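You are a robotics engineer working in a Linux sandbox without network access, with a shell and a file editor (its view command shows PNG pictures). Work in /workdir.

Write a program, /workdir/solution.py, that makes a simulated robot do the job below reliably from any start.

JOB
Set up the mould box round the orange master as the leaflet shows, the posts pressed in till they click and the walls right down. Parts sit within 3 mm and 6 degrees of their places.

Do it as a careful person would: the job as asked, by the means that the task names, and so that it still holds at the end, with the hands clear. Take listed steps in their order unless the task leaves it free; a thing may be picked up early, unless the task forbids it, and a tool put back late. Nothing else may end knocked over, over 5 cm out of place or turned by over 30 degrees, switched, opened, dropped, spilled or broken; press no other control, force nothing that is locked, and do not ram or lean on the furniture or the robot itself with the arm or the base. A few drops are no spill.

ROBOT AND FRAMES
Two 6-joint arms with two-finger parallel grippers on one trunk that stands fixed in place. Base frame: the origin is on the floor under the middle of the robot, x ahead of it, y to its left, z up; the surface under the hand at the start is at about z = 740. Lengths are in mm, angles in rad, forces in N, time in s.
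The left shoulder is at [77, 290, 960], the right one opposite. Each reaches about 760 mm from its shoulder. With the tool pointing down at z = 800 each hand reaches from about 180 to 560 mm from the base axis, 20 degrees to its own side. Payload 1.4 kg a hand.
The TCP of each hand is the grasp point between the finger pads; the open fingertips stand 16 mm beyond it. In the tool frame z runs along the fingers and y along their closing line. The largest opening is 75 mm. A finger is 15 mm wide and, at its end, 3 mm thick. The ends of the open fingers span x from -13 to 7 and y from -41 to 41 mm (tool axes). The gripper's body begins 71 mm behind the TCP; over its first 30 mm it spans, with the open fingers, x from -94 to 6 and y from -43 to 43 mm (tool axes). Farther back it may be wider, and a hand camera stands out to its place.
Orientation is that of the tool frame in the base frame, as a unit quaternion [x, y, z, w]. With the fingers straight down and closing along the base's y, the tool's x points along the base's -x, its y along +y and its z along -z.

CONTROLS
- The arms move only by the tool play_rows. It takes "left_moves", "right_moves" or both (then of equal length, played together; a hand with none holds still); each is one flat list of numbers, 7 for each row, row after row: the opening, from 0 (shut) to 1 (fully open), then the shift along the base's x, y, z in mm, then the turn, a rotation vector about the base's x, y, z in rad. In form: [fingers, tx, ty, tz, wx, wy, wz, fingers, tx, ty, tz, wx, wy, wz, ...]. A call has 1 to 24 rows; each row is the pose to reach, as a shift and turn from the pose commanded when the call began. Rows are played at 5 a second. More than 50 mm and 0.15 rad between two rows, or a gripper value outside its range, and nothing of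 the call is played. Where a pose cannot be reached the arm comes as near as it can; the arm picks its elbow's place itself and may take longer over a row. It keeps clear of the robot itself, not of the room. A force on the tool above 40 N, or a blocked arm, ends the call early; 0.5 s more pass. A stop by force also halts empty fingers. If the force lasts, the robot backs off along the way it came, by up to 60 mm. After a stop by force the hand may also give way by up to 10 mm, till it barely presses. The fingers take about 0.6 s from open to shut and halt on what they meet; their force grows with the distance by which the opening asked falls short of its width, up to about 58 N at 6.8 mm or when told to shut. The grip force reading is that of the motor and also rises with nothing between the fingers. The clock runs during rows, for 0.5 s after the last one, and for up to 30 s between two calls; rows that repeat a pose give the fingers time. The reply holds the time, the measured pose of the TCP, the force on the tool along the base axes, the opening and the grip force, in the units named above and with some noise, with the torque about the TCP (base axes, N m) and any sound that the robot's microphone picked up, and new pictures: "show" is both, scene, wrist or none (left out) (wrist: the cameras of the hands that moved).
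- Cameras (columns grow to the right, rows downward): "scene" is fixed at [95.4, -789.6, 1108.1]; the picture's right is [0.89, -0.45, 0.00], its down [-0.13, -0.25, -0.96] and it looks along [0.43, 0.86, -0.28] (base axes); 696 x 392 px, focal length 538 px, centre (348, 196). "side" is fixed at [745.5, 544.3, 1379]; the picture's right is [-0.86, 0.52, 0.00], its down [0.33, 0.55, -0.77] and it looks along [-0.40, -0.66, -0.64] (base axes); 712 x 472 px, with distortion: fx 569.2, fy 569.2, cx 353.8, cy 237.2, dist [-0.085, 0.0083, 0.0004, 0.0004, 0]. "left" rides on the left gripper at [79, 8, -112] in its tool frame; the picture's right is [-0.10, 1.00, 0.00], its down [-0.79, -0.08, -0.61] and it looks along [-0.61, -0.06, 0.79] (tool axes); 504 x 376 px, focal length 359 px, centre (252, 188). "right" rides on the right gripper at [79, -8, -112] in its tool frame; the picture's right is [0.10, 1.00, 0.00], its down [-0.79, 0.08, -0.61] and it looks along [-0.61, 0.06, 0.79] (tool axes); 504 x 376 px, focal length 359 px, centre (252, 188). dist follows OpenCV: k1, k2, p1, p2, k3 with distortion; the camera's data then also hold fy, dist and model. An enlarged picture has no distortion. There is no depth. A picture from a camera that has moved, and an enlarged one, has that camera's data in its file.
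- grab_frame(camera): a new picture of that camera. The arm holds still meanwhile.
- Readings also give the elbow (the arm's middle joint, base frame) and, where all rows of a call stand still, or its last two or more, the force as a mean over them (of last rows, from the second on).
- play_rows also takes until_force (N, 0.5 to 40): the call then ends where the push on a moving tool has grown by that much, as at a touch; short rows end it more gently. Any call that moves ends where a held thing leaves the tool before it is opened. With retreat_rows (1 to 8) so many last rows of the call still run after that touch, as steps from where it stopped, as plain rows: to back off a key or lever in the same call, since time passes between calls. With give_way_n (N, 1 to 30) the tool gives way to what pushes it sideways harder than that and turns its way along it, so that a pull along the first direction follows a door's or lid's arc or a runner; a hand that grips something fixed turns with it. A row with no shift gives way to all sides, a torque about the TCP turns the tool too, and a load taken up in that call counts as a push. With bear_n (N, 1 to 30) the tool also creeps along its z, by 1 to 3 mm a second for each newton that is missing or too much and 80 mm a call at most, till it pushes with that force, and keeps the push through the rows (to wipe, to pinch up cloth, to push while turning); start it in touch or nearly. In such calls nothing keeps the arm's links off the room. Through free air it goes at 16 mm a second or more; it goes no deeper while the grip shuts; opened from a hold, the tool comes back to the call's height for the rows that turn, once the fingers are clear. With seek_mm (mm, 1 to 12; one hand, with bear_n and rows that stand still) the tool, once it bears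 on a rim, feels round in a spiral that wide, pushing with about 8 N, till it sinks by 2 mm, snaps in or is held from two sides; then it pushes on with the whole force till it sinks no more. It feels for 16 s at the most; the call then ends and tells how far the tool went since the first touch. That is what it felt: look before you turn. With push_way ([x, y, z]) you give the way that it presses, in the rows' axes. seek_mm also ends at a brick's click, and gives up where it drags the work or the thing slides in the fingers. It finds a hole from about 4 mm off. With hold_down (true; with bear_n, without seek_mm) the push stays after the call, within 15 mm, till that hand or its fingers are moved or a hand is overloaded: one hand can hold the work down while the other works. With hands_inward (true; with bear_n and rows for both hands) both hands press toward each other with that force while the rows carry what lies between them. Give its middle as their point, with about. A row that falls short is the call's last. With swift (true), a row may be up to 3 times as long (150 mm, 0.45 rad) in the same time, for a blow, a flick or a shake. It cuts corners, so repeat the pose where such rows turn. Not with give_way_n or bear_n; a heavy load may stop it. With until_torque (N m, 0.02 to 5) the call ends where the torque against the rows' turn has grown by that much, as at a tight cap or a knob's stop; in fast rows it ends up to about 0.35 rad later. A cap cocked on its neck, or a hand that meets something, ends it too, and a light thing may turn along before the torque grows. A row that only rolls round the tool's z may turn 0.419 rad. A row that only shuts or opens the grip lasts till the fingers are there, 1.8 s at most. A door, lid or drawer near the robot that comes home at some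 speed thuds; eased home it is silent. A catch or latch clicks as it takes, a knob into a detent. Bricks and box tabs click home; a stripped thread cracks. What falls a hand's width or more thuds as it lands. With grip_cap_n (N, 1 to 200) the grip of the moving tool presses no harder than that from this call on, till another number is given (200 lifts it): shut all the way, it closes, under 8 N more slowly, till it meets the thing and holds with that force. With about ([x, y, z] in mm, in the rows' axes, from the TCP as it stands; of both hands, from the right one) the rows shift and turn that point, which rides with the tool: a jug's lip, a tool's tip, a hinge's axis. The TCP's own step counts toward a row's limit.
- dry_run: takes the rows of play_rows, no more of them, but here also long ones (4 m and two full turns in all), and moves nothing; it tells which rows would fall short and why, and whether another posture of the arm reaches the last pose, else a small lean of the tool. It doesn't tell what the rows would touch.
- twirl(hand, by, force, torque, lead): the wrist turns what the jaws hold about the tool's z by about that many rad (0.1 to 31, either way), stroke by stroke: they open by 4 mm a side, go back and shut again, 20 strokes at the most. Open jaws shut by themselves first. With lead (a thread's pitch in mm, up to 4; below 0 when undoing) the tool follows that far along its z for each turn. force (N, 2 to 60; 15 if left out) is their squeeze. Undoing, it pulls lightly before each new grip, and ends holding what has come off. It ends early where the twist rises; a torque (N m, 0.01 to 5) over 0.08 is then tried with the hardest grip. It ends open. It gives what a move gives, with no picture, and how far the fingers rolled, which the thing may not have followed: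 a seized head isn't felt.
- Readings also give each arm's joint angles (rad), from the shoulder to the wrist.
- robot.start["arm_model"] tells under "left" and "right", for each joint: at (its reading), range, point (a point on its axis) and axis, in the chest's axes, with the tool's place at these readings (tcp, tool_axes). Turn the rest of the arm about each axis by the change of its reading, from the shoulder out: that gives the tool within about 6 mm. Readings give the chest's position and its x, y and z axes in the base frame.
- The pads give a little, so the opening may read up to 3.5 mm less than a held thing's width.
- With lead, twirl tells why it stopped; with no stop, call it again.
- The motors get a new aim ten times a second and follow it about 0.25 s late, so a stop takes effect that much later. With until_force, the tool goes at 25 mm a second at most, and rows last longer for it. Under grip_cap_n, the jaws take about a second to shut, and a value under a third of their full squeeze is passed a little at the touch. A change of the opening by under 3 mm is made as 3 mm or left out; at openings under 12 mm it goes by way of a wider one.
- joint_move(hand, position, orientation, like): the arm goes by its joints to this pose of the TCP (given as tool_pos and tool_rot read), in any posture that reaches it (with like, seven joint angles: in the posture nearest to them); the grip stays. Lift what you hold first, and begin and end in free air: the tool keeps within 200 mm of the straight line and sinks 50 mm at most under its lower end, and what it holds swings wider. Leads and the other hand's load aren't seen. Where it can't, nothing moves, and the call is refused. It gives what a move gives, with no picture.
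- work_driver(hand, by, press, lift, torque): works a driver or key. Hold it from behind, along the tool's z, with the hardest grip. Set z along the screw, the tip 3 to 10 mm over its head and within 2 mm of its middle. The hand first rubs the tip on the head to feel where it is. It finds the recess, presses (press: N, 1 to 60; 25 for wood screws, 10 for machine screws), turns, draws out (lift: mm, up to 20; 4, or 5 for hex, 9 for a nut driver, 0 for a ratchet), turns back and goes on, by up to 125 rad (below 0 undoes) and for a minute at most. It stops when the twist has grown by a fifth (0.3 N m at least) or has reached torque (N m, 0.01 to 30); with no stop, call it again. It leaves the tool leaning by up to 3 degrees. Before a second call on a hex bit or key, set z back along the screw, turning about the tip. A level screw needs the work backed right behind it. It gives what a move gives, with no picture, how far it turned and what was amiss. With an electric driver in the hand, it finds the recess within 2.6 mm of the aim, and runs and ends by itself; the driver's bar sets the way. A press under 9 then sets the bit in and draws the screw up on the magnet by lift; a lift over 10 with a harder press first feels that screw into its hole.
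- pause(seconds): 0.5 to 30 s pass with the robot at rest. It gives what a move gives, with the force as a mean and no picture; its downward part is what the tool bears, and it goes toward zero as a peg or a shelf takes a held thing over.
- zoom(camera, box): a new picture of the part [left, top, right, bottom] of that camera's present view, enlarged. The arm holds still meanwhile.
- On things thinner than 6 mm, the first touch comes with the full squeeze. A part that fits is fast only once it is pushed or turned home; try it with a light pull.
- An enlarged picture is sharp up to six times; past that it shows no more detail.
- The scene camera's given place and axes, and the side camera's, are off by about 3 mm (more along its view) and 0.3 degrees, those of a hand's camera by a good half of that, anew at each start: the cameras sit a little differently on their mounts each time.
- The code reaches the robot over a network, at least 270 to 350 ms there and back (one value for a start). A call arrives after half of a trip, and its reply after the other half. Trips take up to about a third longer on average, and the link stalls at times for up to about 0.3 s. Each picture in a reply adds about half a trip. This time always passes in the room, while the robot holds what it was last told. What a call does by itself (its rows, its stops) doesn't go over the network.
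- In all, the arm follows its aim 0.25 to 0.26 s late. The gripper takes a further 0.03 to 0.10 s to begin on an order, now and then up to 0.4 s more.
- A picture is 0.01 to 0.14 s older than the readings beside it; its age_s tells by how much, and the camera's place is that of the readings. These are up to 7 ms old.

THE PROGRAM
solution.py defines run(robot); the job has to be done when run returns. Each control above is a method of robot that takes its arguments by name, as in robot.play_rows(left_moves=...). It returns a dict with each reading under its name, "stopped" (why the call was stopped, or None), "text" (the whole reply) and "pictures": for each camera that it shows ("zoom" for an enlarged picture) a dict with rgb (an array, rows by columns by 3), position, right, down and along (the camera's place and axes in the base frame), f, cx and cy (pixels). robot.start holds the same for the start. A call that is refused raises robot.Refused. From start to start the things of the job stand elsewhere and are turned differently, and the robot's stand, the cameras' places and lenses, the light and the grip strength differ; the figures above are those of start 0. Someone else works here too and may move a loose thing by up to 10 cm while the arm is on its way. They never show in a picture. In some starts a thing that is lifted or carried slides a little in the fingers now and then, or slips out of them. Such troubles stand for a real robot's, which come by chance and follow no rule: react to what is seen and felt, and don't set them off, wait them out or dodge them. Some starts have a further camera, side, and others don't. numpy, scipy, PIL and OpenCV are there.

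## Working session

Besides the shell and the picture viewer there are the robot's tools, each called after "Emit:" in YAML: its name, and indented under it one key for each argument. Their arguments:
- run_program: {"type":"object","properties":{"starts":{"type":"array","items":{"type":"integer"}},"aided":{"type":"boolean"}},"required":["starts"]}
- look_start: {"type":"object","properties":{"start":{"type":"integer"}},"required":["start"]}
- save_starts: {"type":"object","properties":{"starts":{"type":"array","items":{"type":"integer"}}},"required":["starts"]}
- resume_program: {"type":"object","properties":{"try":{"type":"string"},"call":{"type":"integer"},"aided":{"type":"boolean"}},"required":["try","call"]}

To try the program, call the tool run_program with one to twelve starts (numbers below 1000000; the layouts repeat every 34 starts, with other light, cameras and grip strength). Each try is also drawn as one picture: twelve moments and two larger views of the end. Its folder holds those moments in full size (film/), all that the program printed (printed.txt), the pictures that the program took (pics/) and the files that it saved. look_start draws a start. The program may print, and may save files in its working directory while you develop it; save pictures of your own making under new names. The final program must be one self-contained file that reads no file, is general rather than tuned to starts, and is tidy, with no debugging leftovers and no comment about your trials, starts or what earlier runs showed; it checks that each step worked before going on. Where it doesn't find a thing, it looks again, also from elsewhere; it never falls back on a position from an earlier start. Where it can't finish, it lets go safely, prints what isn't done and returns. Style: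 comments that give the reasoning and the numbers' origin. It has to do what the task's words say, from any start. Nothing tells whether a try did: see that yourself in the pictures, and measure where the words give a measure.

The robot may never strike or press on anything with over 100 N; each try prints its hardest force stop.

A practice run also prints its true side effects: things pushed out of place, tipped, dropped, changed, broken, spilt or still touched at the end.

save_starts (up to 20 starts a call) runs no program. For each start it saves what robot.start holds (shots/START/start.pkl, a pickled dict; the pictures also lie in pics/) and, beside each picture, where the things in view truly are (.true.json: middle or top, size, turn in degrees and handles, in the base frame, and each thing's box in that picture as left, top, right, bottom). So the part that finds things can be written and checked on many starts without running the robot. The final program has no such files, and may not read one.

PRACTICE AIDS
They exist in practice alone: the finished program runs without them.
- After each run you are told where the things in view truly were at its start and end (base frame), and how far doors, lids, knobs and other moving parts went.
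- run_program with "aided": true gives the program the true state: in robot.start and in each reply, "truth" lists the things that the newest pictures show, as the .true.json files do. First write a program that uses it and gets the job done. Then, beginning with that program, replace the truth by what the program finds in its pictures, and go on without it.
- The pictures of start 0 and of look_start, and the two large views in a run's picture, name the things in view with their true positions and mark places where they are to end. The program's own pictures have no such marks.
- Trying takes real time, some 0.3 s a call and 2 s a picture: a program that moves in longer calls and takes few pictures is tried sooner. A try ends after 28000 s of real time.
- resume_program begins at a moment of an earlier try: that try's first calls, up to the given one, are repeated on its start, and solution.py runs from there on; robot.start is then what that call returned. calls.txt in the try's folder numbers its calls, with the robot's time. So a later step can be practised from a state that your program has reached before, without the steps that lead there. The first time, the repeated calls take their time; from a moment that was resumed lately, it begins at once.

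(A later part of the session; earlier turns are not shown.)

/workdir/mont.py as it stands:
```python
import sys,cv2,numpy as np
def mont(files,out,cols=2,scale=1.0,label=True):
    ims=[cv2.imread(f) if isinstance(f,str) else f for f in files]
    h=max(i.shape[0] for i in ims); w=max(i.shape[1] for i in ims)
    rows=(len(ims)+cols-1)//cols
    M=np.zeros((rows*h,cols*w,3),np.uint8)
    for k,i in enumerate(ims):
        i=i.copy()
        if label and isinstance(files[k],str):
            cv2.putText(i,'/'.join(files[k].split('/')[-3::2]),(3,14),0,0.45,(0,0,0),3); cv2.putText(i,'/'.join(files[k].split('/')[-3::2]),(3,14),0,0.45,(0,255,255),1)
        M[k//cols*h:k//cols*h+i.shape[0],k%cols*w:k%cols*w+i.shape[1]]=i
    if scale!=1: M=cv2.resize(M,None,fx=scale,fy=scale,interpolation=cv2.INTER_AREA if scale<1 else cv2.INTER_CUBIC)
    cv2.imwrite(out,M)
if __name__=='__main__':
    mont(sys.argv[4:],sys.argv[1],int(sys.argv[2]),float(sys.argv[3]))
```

```bash
cd /workdir && python3 - <<'E'
import pickle,numpy as np
np.set_printoptions(precision=2,suppress=True,linewidth=200)
for s in (1,2):
    D=pickle.load(open(f'runs/007_start{s}/log.pkl','rb'))
    N=[n for n in D['notes'] if n[1]=='step']
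    sg=np.array([1,1,-1,1,1,1.])
    q0=N[0][3]
    print('start',s)
    if s==1:
      for n in N[:68]:
        print(n[2],np.degrees(n[3]-q0)[0].round(2),'read',np.degrees(n[4]-q0)*sg,'lag',np.degrees(n[3]-n[4])*sg)
    R=N[67:]
    for j in range(6):
        rows=[(np.degrees(b[3][j]-a[4][j]),np.degrees(b[3][j]-b[4][j]),np.degrees(b[4][j]-a[4][j]),b[5]) for a,b in zip(R,R[1:])]
        rows.sort()
        print('j',j+1,' '.join('%.2f>%.2f(%d)'%(r[0],r[1],r[3]) for r in rows[::2]))
E
```

```text
start 1
ramp 0.0 read [ 0.2  -0.43  0.04  0.23 -0.02  0.26] lag [-0.2   0.43 -0.04 -0.23  0.02 -0.26]
ramp 0.15 read [ 0.2  -0.43  0.04  0.23 -0.02  0.37] lag [-0.05  0.58  0.11 -0.08  0.17 -0.22]
ramp 0.3 read [ 0.26 -0.32  0.04  0.23  0.03  0.37] lag [ 0.04  0.62  0.26  0.07  0.27 -0.07]
ramp 0.45 read [ 0.37 -0.2   0.04  0.28  0.15  0.37] lag [0.08 0.65 0.41 0.17 0.3  0.08]
ramp 0.6 read [ 0.48 -0.09  0.04  0.23  0.15  0.37] lag [0.12 0.69 0.56 0.37 0.45 0.23]
ramp 0.75 read [ 0.48 -0.09  0.15  0.23  0.15  0.37] lag [0.27 0.84 0.6  0.52 0.6  0.38]
ramp 0.9 read [0.6  0.31 0.55 0.8  0.55 0.48] lag [0.3  0.59 0.35 0.1  0.35 0.42]
ramp 1.05 read [0.66 0.37 0.67 0.8  0.55 0.54] lag [0.39 0.68 0.38 0.25 0.5  0.51]
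ramp 1.2 read [0.66 0.37 0.67 0.8  0.55 0.54] lag [0.54 0.83 0.53 0.4  0.65 0.66]
ramp 1.35 read [1.06 0.37 0.67 0.8  1.06 0.89] lag [0.29 0.98 0.68 0.55 0.29 0.46]
ramp 1.5 read [1.17 0.37 0.67 0.8  1.06 0.94] lag [0.33 1.13 0.83 0.7  0.44 0.56]
ramp 1.65 read [1.4  0.77 0.95 1.43 1.47 1.57] lag [0.25 0.88 0.7  0.22 0.18 0.08]
ramp 1.8 read [1.4  0.77 0.95 1.43 1.47 1.57] lag [0.4  1.03 0.85 0.37 0.33 0.23]
ramp 1.95 read [1.57 0.77 0.95 1.43 1.47 1.75] lag [0.38 1.18 1.   0.52 0.48 0.2 ]
ramp 2.1 read [1.8  0.77 0.95 1.49 1.87 1.97] lag [0.3  1.33 1.15 0.61 0.23 0.13]
ramp 2.25 read [1.86 1.46 1.64 2.   1.87 2.09] lag [0.39 0.79 0.61 0.25 0.38 0.16]
ramp 2.1 read [1.86 1.46 1.76 2.   1.87 2.09] lag [0.24 0.64 0.34 0.1  0.23 0.01]
ramp 1.95 read [1.8  1.46 1.93 1.83 1.75 1.97] lag [ 0.15  0.49  0.02  0.12  0.2  -0.02]
ramp 1.8 read [1.69 1.46 1.93 1.89 1.75 1.97] lag [ 0.11  0.34 -0.13 -0.09  0.05 -0.17]
ramp 1.65 read [1.69 1.46 1.87 1.89 1.75 1.97] lag [-0.04  0.19 -0.22 -0.24 -0.1  -0.32]
ramp 1.5 read [1.57 1.46 1.87 1.72 1.52 1.86] lag [-0.07  0.04 -0.37 -0.22 -0.02 -0.36]
ramp 1.35 read [1.46 1.46 1.76 1.72 1.52 1.86] lag [-0.11 -0.11 -0.41 -0.37 -0.17 -0.51]
ramp 1.2 read [1.46 1.46 1.76 1.72 1.52 1.86] lag [-0.26 -0.26 -0.56 -0.52 -0.32 -0.66]
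ramp 1.05 read [1.4  1.46 1.76 1.72 1.47 1.29] lag [-0.35 -0.41 -0.71 -0.67 -0.42 -0.24]
ramp 0.9 read [1.17 1.46 1.24 1.09 1.47 1.17] lag [-0.27 -0.56 -0.34 -0.19 -0.57 -0.27]
ramp 0.75 read [1.06 1.46 1.24 1.09 1.47 1.06] lag [-0.31 -0.71 -0.49 -0.34 -0.72 -0.31]
ramp 0.6 read [0.77 1.46 1.13 1.03 0.95 0.77] lag [-0.17 -0.86 -0.53 -0.43 -0.35 -0.17]
ramp 0.45 read [0.77 1.46 1.13 1.03 0.95 0.77] lag [-0.32 -1.01 -0.68 -0.58 -0.5  -0.32]
ramp 0.3 read [0.48 1.17 0.73 0.63 0.55 0.48] lag [-0.18 -0.87 -0.43 -0.33 -0.25 -0.18]
ramp 0.15 read [0.48 1.17 0.55 0.51 0.66 0.48] lag [-0.33 -1.02 -0.4  -0.36 -0.51 -0.33]
ramp 0.0 read [0.37 1.17 0.55 0.63 0.66 0.37] lag [-0.37 -1.17 -0.55 -0.63 -0.66 -0.37]
ramp -0.15 read [0.2  1.17 0.55 0.51 0.26 0.26] lag [-0.35 -1.32 -0.7  -0.66 -0.41 -0.41]
ramp -0.3 read [0.08 1.17 0.55 0.51 0.26 0.14] lag [-0.38 -1.47 -0.85 -0.81 -0.56 -0.44]
ramp -0.45 read [-0.15  0.72  0.15 -0.12 -0.14 -0.03] lag [-0.3  -1.17 -0.6  -0.33 -0.31 -0.42]
ramp -0.6 read [-0.2   0.6  -0.08 -0.17 -0.14 -0.15] lag [-0.4  -1.2  -0.52 -0.43 -0.46 -0.45]
ramp -0.75 read [-0.32  0.6  -0.08 -0.12 -0.14 -0.15] lag [-0.43 -1.35 -0.67 -0.63 -0.61 -0.6 ]
ramp -0.9 read [-0.6   0.49 -0.13 -0.17 -0.54 -0.43] lag [-0.3  -1.39 -0.77 -0.73 -0.36 -0.47]
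ramp -1.05 read [-0.6   0.49 -0.13 -0.17 -0.54 -0.43] lag [-0.45 -1.54 -0.92 -0.88 -0.51 -0.62]
ramp -1.2 read [-0.95 -0.09 -0.53 -0.8  -0.83 -0.66] lag [-0.25 -1.11 -0.67 -0.4  -0.37 -0.54]
ramp -1.35 read [-0.95 -0.09 -0.53 -0.8  -0.83 -0.66] lag [-0.4  -1.26 -0.82 -0.55 -0.52 -0.69]
ramp -1.5 read [-1.12 -0.09 -0.53 -0.8  -0.83 -0.95] lag [-0.38 -1.41 -0.97 -0.7  -0.67 -0.55]
ramp -1.65 read [-1.35 -0.2  -0.53 -0.92 -1.23 -1.06] lag [-0.3  -1.45 -1.12 -0.73 -0.42 -0.59]
ramp -1.5 read [-1.35 -0.2  -0.53 -0.92 -1.23 -1.06] lag [-0.15 -1.3  -0.97 -0.58 -0.27 -0.44]
ramp -1.35 read [-1.35 -0.2  -0.88 -1.09 -1.23 -1.06] lag [-0.   -1.15 -0.47 -0.26 -0.12 -0.29]
ramp -1.2 read [-1.12 -0.2  -0.94 -0.92 -1.17 -1.06] lag [-0.08 -1.   -0.26 -0.28 -0.03 -0.14]
ramp -1.05 read [-1.12 -0.2  -0.94 -0.98 -1.17 -1.06] lag [ 0.07 -0.85 -0.11 -0.07  0.12  0.01]
ramp -0.9 read [-1.12 -0.2  -0.94 -0.98 -1.17 -1.06] lag [ 0.22 -0.7   0.04  0.08  0.27  0.16]
ramp -0.75 read [-0.95 -0.2  -0.94 -0.92 -0.83 -0.95] lag [ 0.2  -0.55  0.19  0.17  0.08  0.2 ]
ramp -0.6 read [-0.95 -0.2  -0.94 -0.92 -0.83 -0.95] lag [ 0.35 -0.4   0.34  0.32  0.23  0.35]
ramp -0.45 read [-0.72 -0.2  -0.76 -0.52 -0.77 -0.72] lag [ 0.27 -0.25  0.31  0.07  0.32  0.27]
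ramp -0.3 read [-0.6  -0.2  -0.36 -0.29 -0.77 -0.72] lag [ 0.3  -0.1   0.06 -0.01  0.47  0.42]
ramp -0.15 read [-0.43 -0.2  -0.36 -0.29 -0.54 -0.66] lag [0.28 0.05 0.21 0.14 0.39 0.51]
ramp 0.0 read [-0.32 -0.2  -0.36 -0.29 -0.65 -0.43] lag [0.32 0.2  0.36 0.29 0.65 0.43]
ramp 0.15 read [-0.03 -0.2  -0.25 -0.29 -0.02 -0.26] lag [0.18 0.35 0.4  0.44 0.17 0.41]
ramp 0.3 read [ 0.08 -0.2  -0.13  0.11 -0.02  0.26] lag [0.22 0.5  0.43 0.19 0.32 0.04]
ramp 0.45 read [ 0.2  -0.2  -0.13  0.11 -0.02  0.37] lag [0.25 0.65 0.58 0.34 0.47 0.08]
ramp 0.6 read [0.37 0.08 0.44 0.63 0.43 0.48] lag [ 0.23  0.52  0.16 -0.03  0.17  0.12]
ramp 0.75 read [0.48 0.08 0.44 0.51 0.43 0.66] lag [0.27 0.67 0.31 0.24 0.32 0.09]
ramp 0.9 read [0.48 0.08 0.44 0.51 0.43 0.66] lag [0.42 0.82 0.46 0.39 0.47 0.24]
ramp 1.05 read [0.77 0.49 0.84 1.2  0.78 0.94] lag [ 0.28  0.56  0.21 -0.15  0.27  0.11]
ramp 1.2 read [0.89 0.49 0.84 1.09 0.78 0.94] lag [0.31 0.71 0.36 0.11 0.42 0.26]
ramp 1.35 read [1.   0.6  0.84 1.09 0.78 1.06] lag [0.35 0.75 0.51 0.26 0.57 0.29]
ramp 1.5 read [1.29 0.72 0.84 1.2  1.24 1.34] lag [0.21 0.78 0.66 0.3  0.26 0.16]
ramp 1.65 read [1.29 0.77 0.95 1.2  1.24 1.34] lag [0.36 0.88 0.7  0.45 0.41 0.31]
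wait 1.65 read [1.29 0.77 0.95 1.2  1.24 1.34] lag [0.36 0.88 0.7  0.45 0.41 0.31]
wait 1.65 read [1.4  0.77 1.07 1.2  1.24 1.34] lag [0.25 0.88 0.58 0.45 0.41 0.31]
wait 1.65 read [1.4  0.77 1.07 1.2  1.24 1.34] lag [0.25 0.88 0.58 0.45 0.41 0.31]
wait 1.65 read [1.4  0.77 1.07 1.2  1.24 1.34] lag [0.25 0.88 0.58 0.45 0.41 0.31]
j 1 -2.09>-0.26(3) -1.85>-0.25(3) -1.67>-0.35(1) -1.51>-0.31(8) -1.47>-0.61(1) -1.36>-0.27(1) -1.28>-0.36(1) -1.07>-0.26(8) -1.02>-0.22(3) -0.95>-0.26(8) -0.80>-0.23(8) -0.74>-0.23(8) -0.56>-0.27(1) -0.42>-0.13(3) -0.31>-0.03(1) -0.25>-0.14(3) -0.02>-0.19(1) 0.05>0.05(3) 0.19>0.08(8) 0.21>0.04(8) 0.33>0.11(3) 0.47>0.12(1) 0.54>0.20(8) 0.68>0.28(3) 0.74>0.33(1) 0.81>0.18(8) 0.86>0.34(8) 0.93>0.36(1) 1.24>0.21(8) 1.42>0.39(1) 1.50>0.29(3) 1.55>0.34(8) 1.60>0.51(1) 1.72>0.51(1) 2.37>0.37(8)
j 2 -2.13>-1.10(3) -1.61>-0.98(3) -1.51>-1.34(1) -1.38>-0.98(1) -1.33>-0.93(1) -1.23>-1.23(3) -1.03>-0.80(8) -1.01>-0.78(3) -0.88>-0.88(3) -0.81>-0.81(1) -0.72>-0.61(8) -0.70>-0.65(3) -0.52>-0.46(8) -0.47>-0.47(3) -0.40>-0.34(1) -0.35>-0.24(8) -0.30>-0.30(1) -0.23>-0.11(3) 0.04>0.04(1) 0.05>0.17(8) 0.11>0.05(1) 0.14>0.26(3) 0.19>0.19(3) 0.38>0.26(1) 0.42>0.31(3) 0.58>0.46(1) 0.60>0.54(8) 0.66>0.60(8) 0.74>0.74(1) 0.85>0.74(8) 0.92>0.75(3) 1.01>0.78(1) 1.16>1.16(1) 1.38>0.69(3) 1.78>0.75(1)
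j 3 -2.93>-1.27(1) -2.38>-0.15(1) -2.03>-0.19(1) -1.81>-0.61(8) -1.66>-0.46(8) -1.55>-0.63(1) -1.34>-0.25(8) -1.23>-0.83(1) -1.10>-0.93(3) -1.00>-0.72(3) -0.86>-0.58(1) -0.78>0.03(1) -0.71>-0.19(8) -0.51>-0.28(1) -0.20>-0.48(8) -0.08>-0.37(8) 0.07>-0.10(1) 0.12>0.52(3) 0.25>0.02(8) 0.30>0.19(8) 0.39>0.05(8) 0.50>0.27(1) 0.61>0.21(1) 0.81>0.29(8) 0.83>-0.26(3) 0.89>0.09(8) 1.04>0.46(3) 1.08>0.50(3) 1.25>0.28(3) 1.33>0.42(8) 1.43>0.46(3) 1.57>0.25(1) 1.68>0.36(8) 1.83>0.34(8) 2.50>0.49(3)
j 4 -2.32>-0.43(1) -1.83>-0.40(8) -1.69>-0.43(1) -1.68>-1.05(3) -1.48>-0.68(1) -1.38>-0.29(1) -1.17>-0.48(1) -1.15>-0.12(8) -1.10>-0.41(1) -0.99>-0.30(1) -0.91>-0.39(3) -0.79>-0.22(3) -0.64>-0.29(8) -0.62>-0.51(1) -0.50>-0.15(3) -0.35>0.05(8) -0.20>0.08(3) -0.13>-0.13(1) 0.06>-0.11(8) 0.08>0.20(8) 0.13>-0.04(8) 0.27>0.27(1) 0.36>0.24(3) 0.60>0.20(1) 0.71>-0.04(8) 0.82>0.07(8) 0.87>0.76(1) 1.00>0.43(8) 1.09>0.40(1) 1.28>0.48(8) 1.43>0.23(3) 1.56>0.36(1) 1.75>0.15(8) 1.90>0.30(3) 2.11>0.39(3)
j 5 -2.03>-0.31(3) -1.67>-0.41(8) -1.51>-0.31(3) -1.37>-0.57(1) -1.28>-0.48(3) -1.15>-0.24(8) -0.94>-0.42(3) -0.84>-0.50(1) -0.77>-0.20(8) -0.75>-0.47(1) -0.72>-0.44(8) -0.60>-0.43(3) -0.46>-0.46(3) -0.44>-0.16(3) -0.44>-0.32(8) -0.34>-0.22(1) -0.27>-0.16(1) -0.18>-0.18(3) -0.07>-0.07(8) -0.05>-0.05(8) 0.01>-0.05(8) 0.11>0.23(1) 0.22>-0.01(3) 0.25>0.14(3) 0.34>0.34(3) 0.44>0.32(3) 0.46>0.23(1) 0.74>0.23(1) 0.93>0.41(3) 0.96>0.33(8) 1.08>0.17(3) 1.25>0.51(8) 1.35>0.43(8) 1.91>0.25(1) 2.24>0.12(1)
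j 6 -3.00>-0.19(3) -1.86>-0.37(3) -1.52>-0.43(3) -1.46>-0.54(8) -1.32>-0.12(8) -1.26>-0.52(8) -1.20>-0.28(1) -1.15>-0.35(1) -1.05>-0.48(3) -0.97>-0.52(8) -0.89>-0.49(8) -0.78>-0.43(8) -0.75>-0.18(8) -0.70>-0.41(3) -0.61>-0.38(8) -0.57>-0.28(1) -0.50>-0.38(8) -0.32>-0.20(8) -0.22>-0.33(1) -0.13>-0.07(8) 0.02>-0.15(8) 0.21>0.09(3) 0.27>0.10(8) 0.54>0.14(8) 0.60>0.09(3) 0.67>0.15(3) 0.87>0.53(3) 1.00>0.49(8) 1.02>0.21(1) 1.06>0.37(3) 1.35>0.04(1) 1.43>0.34(3) 1.53>0.33(8) 1.68>0.25(8) 1.95>0.34(3)
start 2
j 1 -2.21>-0.26(3) -1.88>-0.16(3) -1.73>-0.35(1) -1.61>-0.29(8) -1.43>-0.34(8) -1.40>-0.36(3) -1.24>-0.32(1) -1.18>-0.26(1) -1.16>-0.48(1) -1.02>-0.28(8) -0.77>-0.37(8) -0.68>-0.28(3) -0.56>-0.27(1) -0.38>-0.03(1) -0.31>-0.09(1) -0.19>-0.02(3) -0.06>0.00(3) 0.08>0.19(8) 0.10>0.04(8) 0.24>0.07(1) 0.38>0.21(3) 0.45>0.16(3) 0.54>0.20(8) 0.64>0.18(1) 0.73>0.33(8) 0.79>0.39(8) 0.86>0.29(8) 0.97>0.17(8) 1.25>0.56(1) 1.42>0.39(1) 1.48>0.28(8) 1.54>0.23(1) 1.61>0.30(1) 1.76>0.39(3) 2.49>0.37(8)
j 2 -2.02>-0.70(3) -1.55>-0.92(3) -1.50>-1.09(3) -1.45>-1.00(8) -1.43>-1.03(1) -1.38>-1.32(1) -1.18>-1.06(1) -1.02>-0.79(3) -1.00>-0.66(8) -0.88>-0.82(3) -0.87>-0.81(1) -0.72>-0.61(3) -0.67>-0.32(3) -0.57>-0.46(1) -0.38>-0.38(1) -0.34>-0.34(1) -0.30>-0.30(1) -0.30>-0.30(3) -0.21>-0.15(3) -0.01>0.04(1) 0.11>-0.00(1) 0.18>0.18(3) 0.19>0.19(3) 0.26>0.26(3) 0.49>0.38(1) 0.52>0.41(3) 0.60>0.54(8) 0.66>0.66(1) 0.69>0.58(8) 0.77>0.49(8) 0.96>0.84(3) 1.04>0.35(3) 1.22>0.93(1) 1.26>0.63(8) 1.67>0.46(1)
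j 3 -2.77>-0.48(1) -2.31>-0.99(1) -1.96>-0.58(8) -1.66>-0.86(1) -1.62>-0.53(1) -1.47>-0.21(1) -1.28>-0.77(3) -1.15>-1.03(1) -1.13>0.08(1) -1.00>-0.14(1) -0.90>0.30(8) -0.71>0.04(8) -0.65>-0.54(8) -0.62>-0.16(3) -0.53>-0.13(3) -0.47>-0.07(8) -0.33>0.36(8) -0.15>-0.27(8) 0.25>0.19(8) 0.41>0.12(3) 0.42>0.19(1) 0.45>0.17(3) 0.53>-0.15(8) 0.71>0.54(3) 0.79>0.62(1) 0.86>0.52(3) 0.93>0.65(1) 0.98>0.23(3) 1.38>0.52(3) 1.48>0.68(3) 1.56>0.19(8) 1.69>0.66(3) 1.74>0.25(1) 1.82>0.44(1) 2.12>0.23(8)
j 4 -2.43>-0.14(1) -1.88>-0.56(1) -1.72>-0.23(8) -1.69>-0.83(1) -1.56>-0.64(1) -1.49>-0.40(1) -1.32>-0.40(8) -1.16>-0.24(3) -1.10>-0.41(3) -1.02>-0.34(3) -1.01>-0.32(1) -0.93>-0.01(1) -0.76>-0.41(8) -0.51>-0.51(8) -0.38>0.13(3) -0.29>-0.29(3) -0.19>-0.13(3) -0.12>0.05(8) -0.03>-0.03(3) 0.06>-0.11(8) 0.47>-0.04(3) 0.48>0.37(8) 0.53>0.07(3) 0.57>0.28(3) 0.67>0.04(1) 0.76>0.47(1) 0.79>0.39(1) 0.83>0.37(8) 1.20>0.00(1) 1.35>0.38(8) 1.51>0.14(8) 1.57>0.54(8) 1.62>-0.33(8) 1.66>0.34(3) 2.30>0.53(3)
j 5 -1.91>-0.43(3) -1.58>-0.38(1) -1.40>-0.54(3) -1.31>-0.16(1) -1.18>-0.38(8) -1.10>-0.30(1) -0.98>-0.29(3) -0.94>-0.54(3) -0.89>-0.31(8) -0.71>-0.31(3) -0.63>-0.34(3) -0.56>-0.21(3) -0.50>-0.38(1) -0.47>-0.29(8) -0.44>-0.32(1) -0.34>-0.28(3) -0.30>-0.07(8) -0.27>-0.38(1) -0.20>-0.31(1) -0.06>-0.06(1) -0.01>-0.01(3) 0.04>0.15(8) 0.14>0.02(3) 0.21>0.10(3) 0.25>0.14(1) 0.34>0.23(1) 0.54>0.37(3) 0.63>0.23(1) 0.84>0.33(8) 0.93>0.53(3) 1.03>0.17(1) 1.30>0.09(1) 1.47>0.38(8) 1.85>0.13(1) 1.95>0.52(1)
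j 6 -2.71>-0.42(3) -1.74>-0.37(3) -1.35>-0.54(8) -1.32>-0.52(8) -1.21>-0.41(1) -1.18>-0.26(1) -1.05>-0.24(8) -0.96>-0.50(1) -0.92>-0.29(8) -0.82>-0.25(1) -0.72>-0.14(1) -0.70>-0.13(3) -0.61>-0.21(8) -0.58>-0.06(8) -0.55>-0.26(8) -0.50>-0.38(8) -0.27>-0.10(1) -0.20>-0.09(8) -0.10>-0.05(1) 0.04>0.04(1) 0.07>0.07(3) 0.19>0.19(3) 0.27>0.10(8) 0.50>0.38(3) 0.71>0.25(8) 0.84>0.44(3) 1.00>0.25(3) 1.05>0.65(3) 1.13>0.44(1) 1.29>0.60(8) 1.34>0.43(1) 1.45>0.59(8) 1.71>0.44(8) 1.79>0.18(1) 1.95>0.46(3)
```

```bash
cd /workdir
python3 - <<'E'
import sys; sys.path.insert(0,'/workdir')
from mont import mont
import glob
mont([glob.glob(f'/workdir/shots/{s}/pics/*_side.png')[0] for s in (1,3,5,8,10,13,17,20,24,28,30,32)],'/workdir/pics/a.png',3,0.72)
E
ls runs/003_start0/pics runs/005_start0/pics | grep png | tr '\n' ' '; cat runs/006_start0/pics/066_left.json; python3 -c "
import pickle
D=pickle.load(open('/workdir/runs/007_start1/log.pkl','rb')); r=D['log'][10][2]; print(r)"
```

```text
000_left.png 000_right.png 000_scene.png 000_side.png 001_zoom.png 002_zoom.png 003_zoom.png 004_zoom.png 005_zoom.png 006_zoom.png 007_zoom.png 008_zoom.png 009_zoom.png 010_zoom.png 012_zoom.png 013_zoom.png 014_zoom.png 015_zoom.png 016_zoom.png 017_zoom.png 018_zoom.png 019_zoom.png 000_left.png 000_right.png 000_scene.png 000_side.png 001_zoom.png 002_zoom.png 003_zoom.png 004_zoom.png 005_zoom.png 007_zoom.png 010_zoom.png 011_scene.png 013_zoom.png 015_zoom.png 017_right.png 018_zoom.png 023_zoom.png 028_zoom.png 033_zoom.png 038_zoom.png 047_zoom.png 052_zoom.png 057_zoom.png 062_zoom.png 067_zoom.png 072_zoom.png 077_zoom.png 082_zoom.png 087_zoom.png {"position": [354.4, 119.0, 921.1], "right": [0.2489, 0.9678, -0.0369], "down": [0.7663, -0.1735, 0.6186], "along": [0.5923, -0.1821, -0.7848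], "f": 358.9, "cx": 252.0, "cy": 188.0, "age_s": 0.103}{'stopped': None, 'text': "time: 13.6\nleft_tool_pos: [437.1, 116.2, 879.8]\nleft_tool_rot: [0.151, 0.989, 0.008, -0.004]\nleft_wrist_force: [-1.5, 1.1, 0.0]\nleft_wrist_torque: [-0.02, -0.02, -0.02]\nleft_gripper_width: 75.0\nleft_finger_force: 0.0\nleft_joint angles: [0.443, 0.827, 0.0, 1.059, 1.267, 1.583, 0.141]\nleft_elbow: [254.1, 208.1, 1138.9]\nright_tool_pos: [280.6, -450.2, 958.4]\nright_tool_rot: [0.233, 0.973, -0.002, -0.005]\nright_wrist_force: [2.3, -1.5, 0.7]\nright_wrist_torque: [-0.02, 0.03, -0.03]\nright_gripper_width: 75.0\nright_finger_force: 0.1\nright_joint angles: [-0.576, 0.157, 0.0, 1.744, 1.25, 1.576, -0.106]\nright_elbow: [111.1, -332.9, 1220.9]\nleft joints allow a turn about the tool's z of: [2.269, -1.92]\nchest position: [0.0, 0.1, 959.9]\nchest axes: [[1.0, 0.0, 0.0], [0.0, 1.0, 0.0], [0.0, 0.0, 1.0]]", 'time': 13.6, 'left_tool_pos': [437.1, 116.2, 879.8], 'left_tool_rot': [0.151, 0.989, 0.008, -0.004], 'left_wrist_force': [-1.5, 1.1, 0.0], 'left_wrist_torque': [-0.02, -0.02, -0.02], 'left_gripper_width': 75.0, 'left_finger_force': 0.0, 'left_joint angles': [0.443, 0.827, 0.0, 1.059, 1.267, 1.583, 0.141], 'left_elbow': [254.1, 208.1, 1138.9], 'right_tool_pos': [280.6, -450.2, 958.4], 'right_tool_rot': [0.233, 0.973, -0.002, -0.005], 'right_wrist_force': [2.3, -1.5, 0.7], 'right_wrist_torque': [-0.02, 0.03, -0.03], 'right_gripper_width': 75.0, 'right_finger_force': 0.1, 'right_joint angles': [-0.576, 0.157, 0.0, 1.744, 1.25, 1.576, -0.106], 'right_elbow': [111.1, -332.9, 1220.9], "left joints allow a turn about the tool's z of": [2.269, -1.92], 'chest position': [0.0, 0.1, 959.9], 'chest axes': [[1.0, 0.0, 0.0], [0.0, 1.0, 0.0], [0.0, 0.0, 1.0]], 'pictures': {}}
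```

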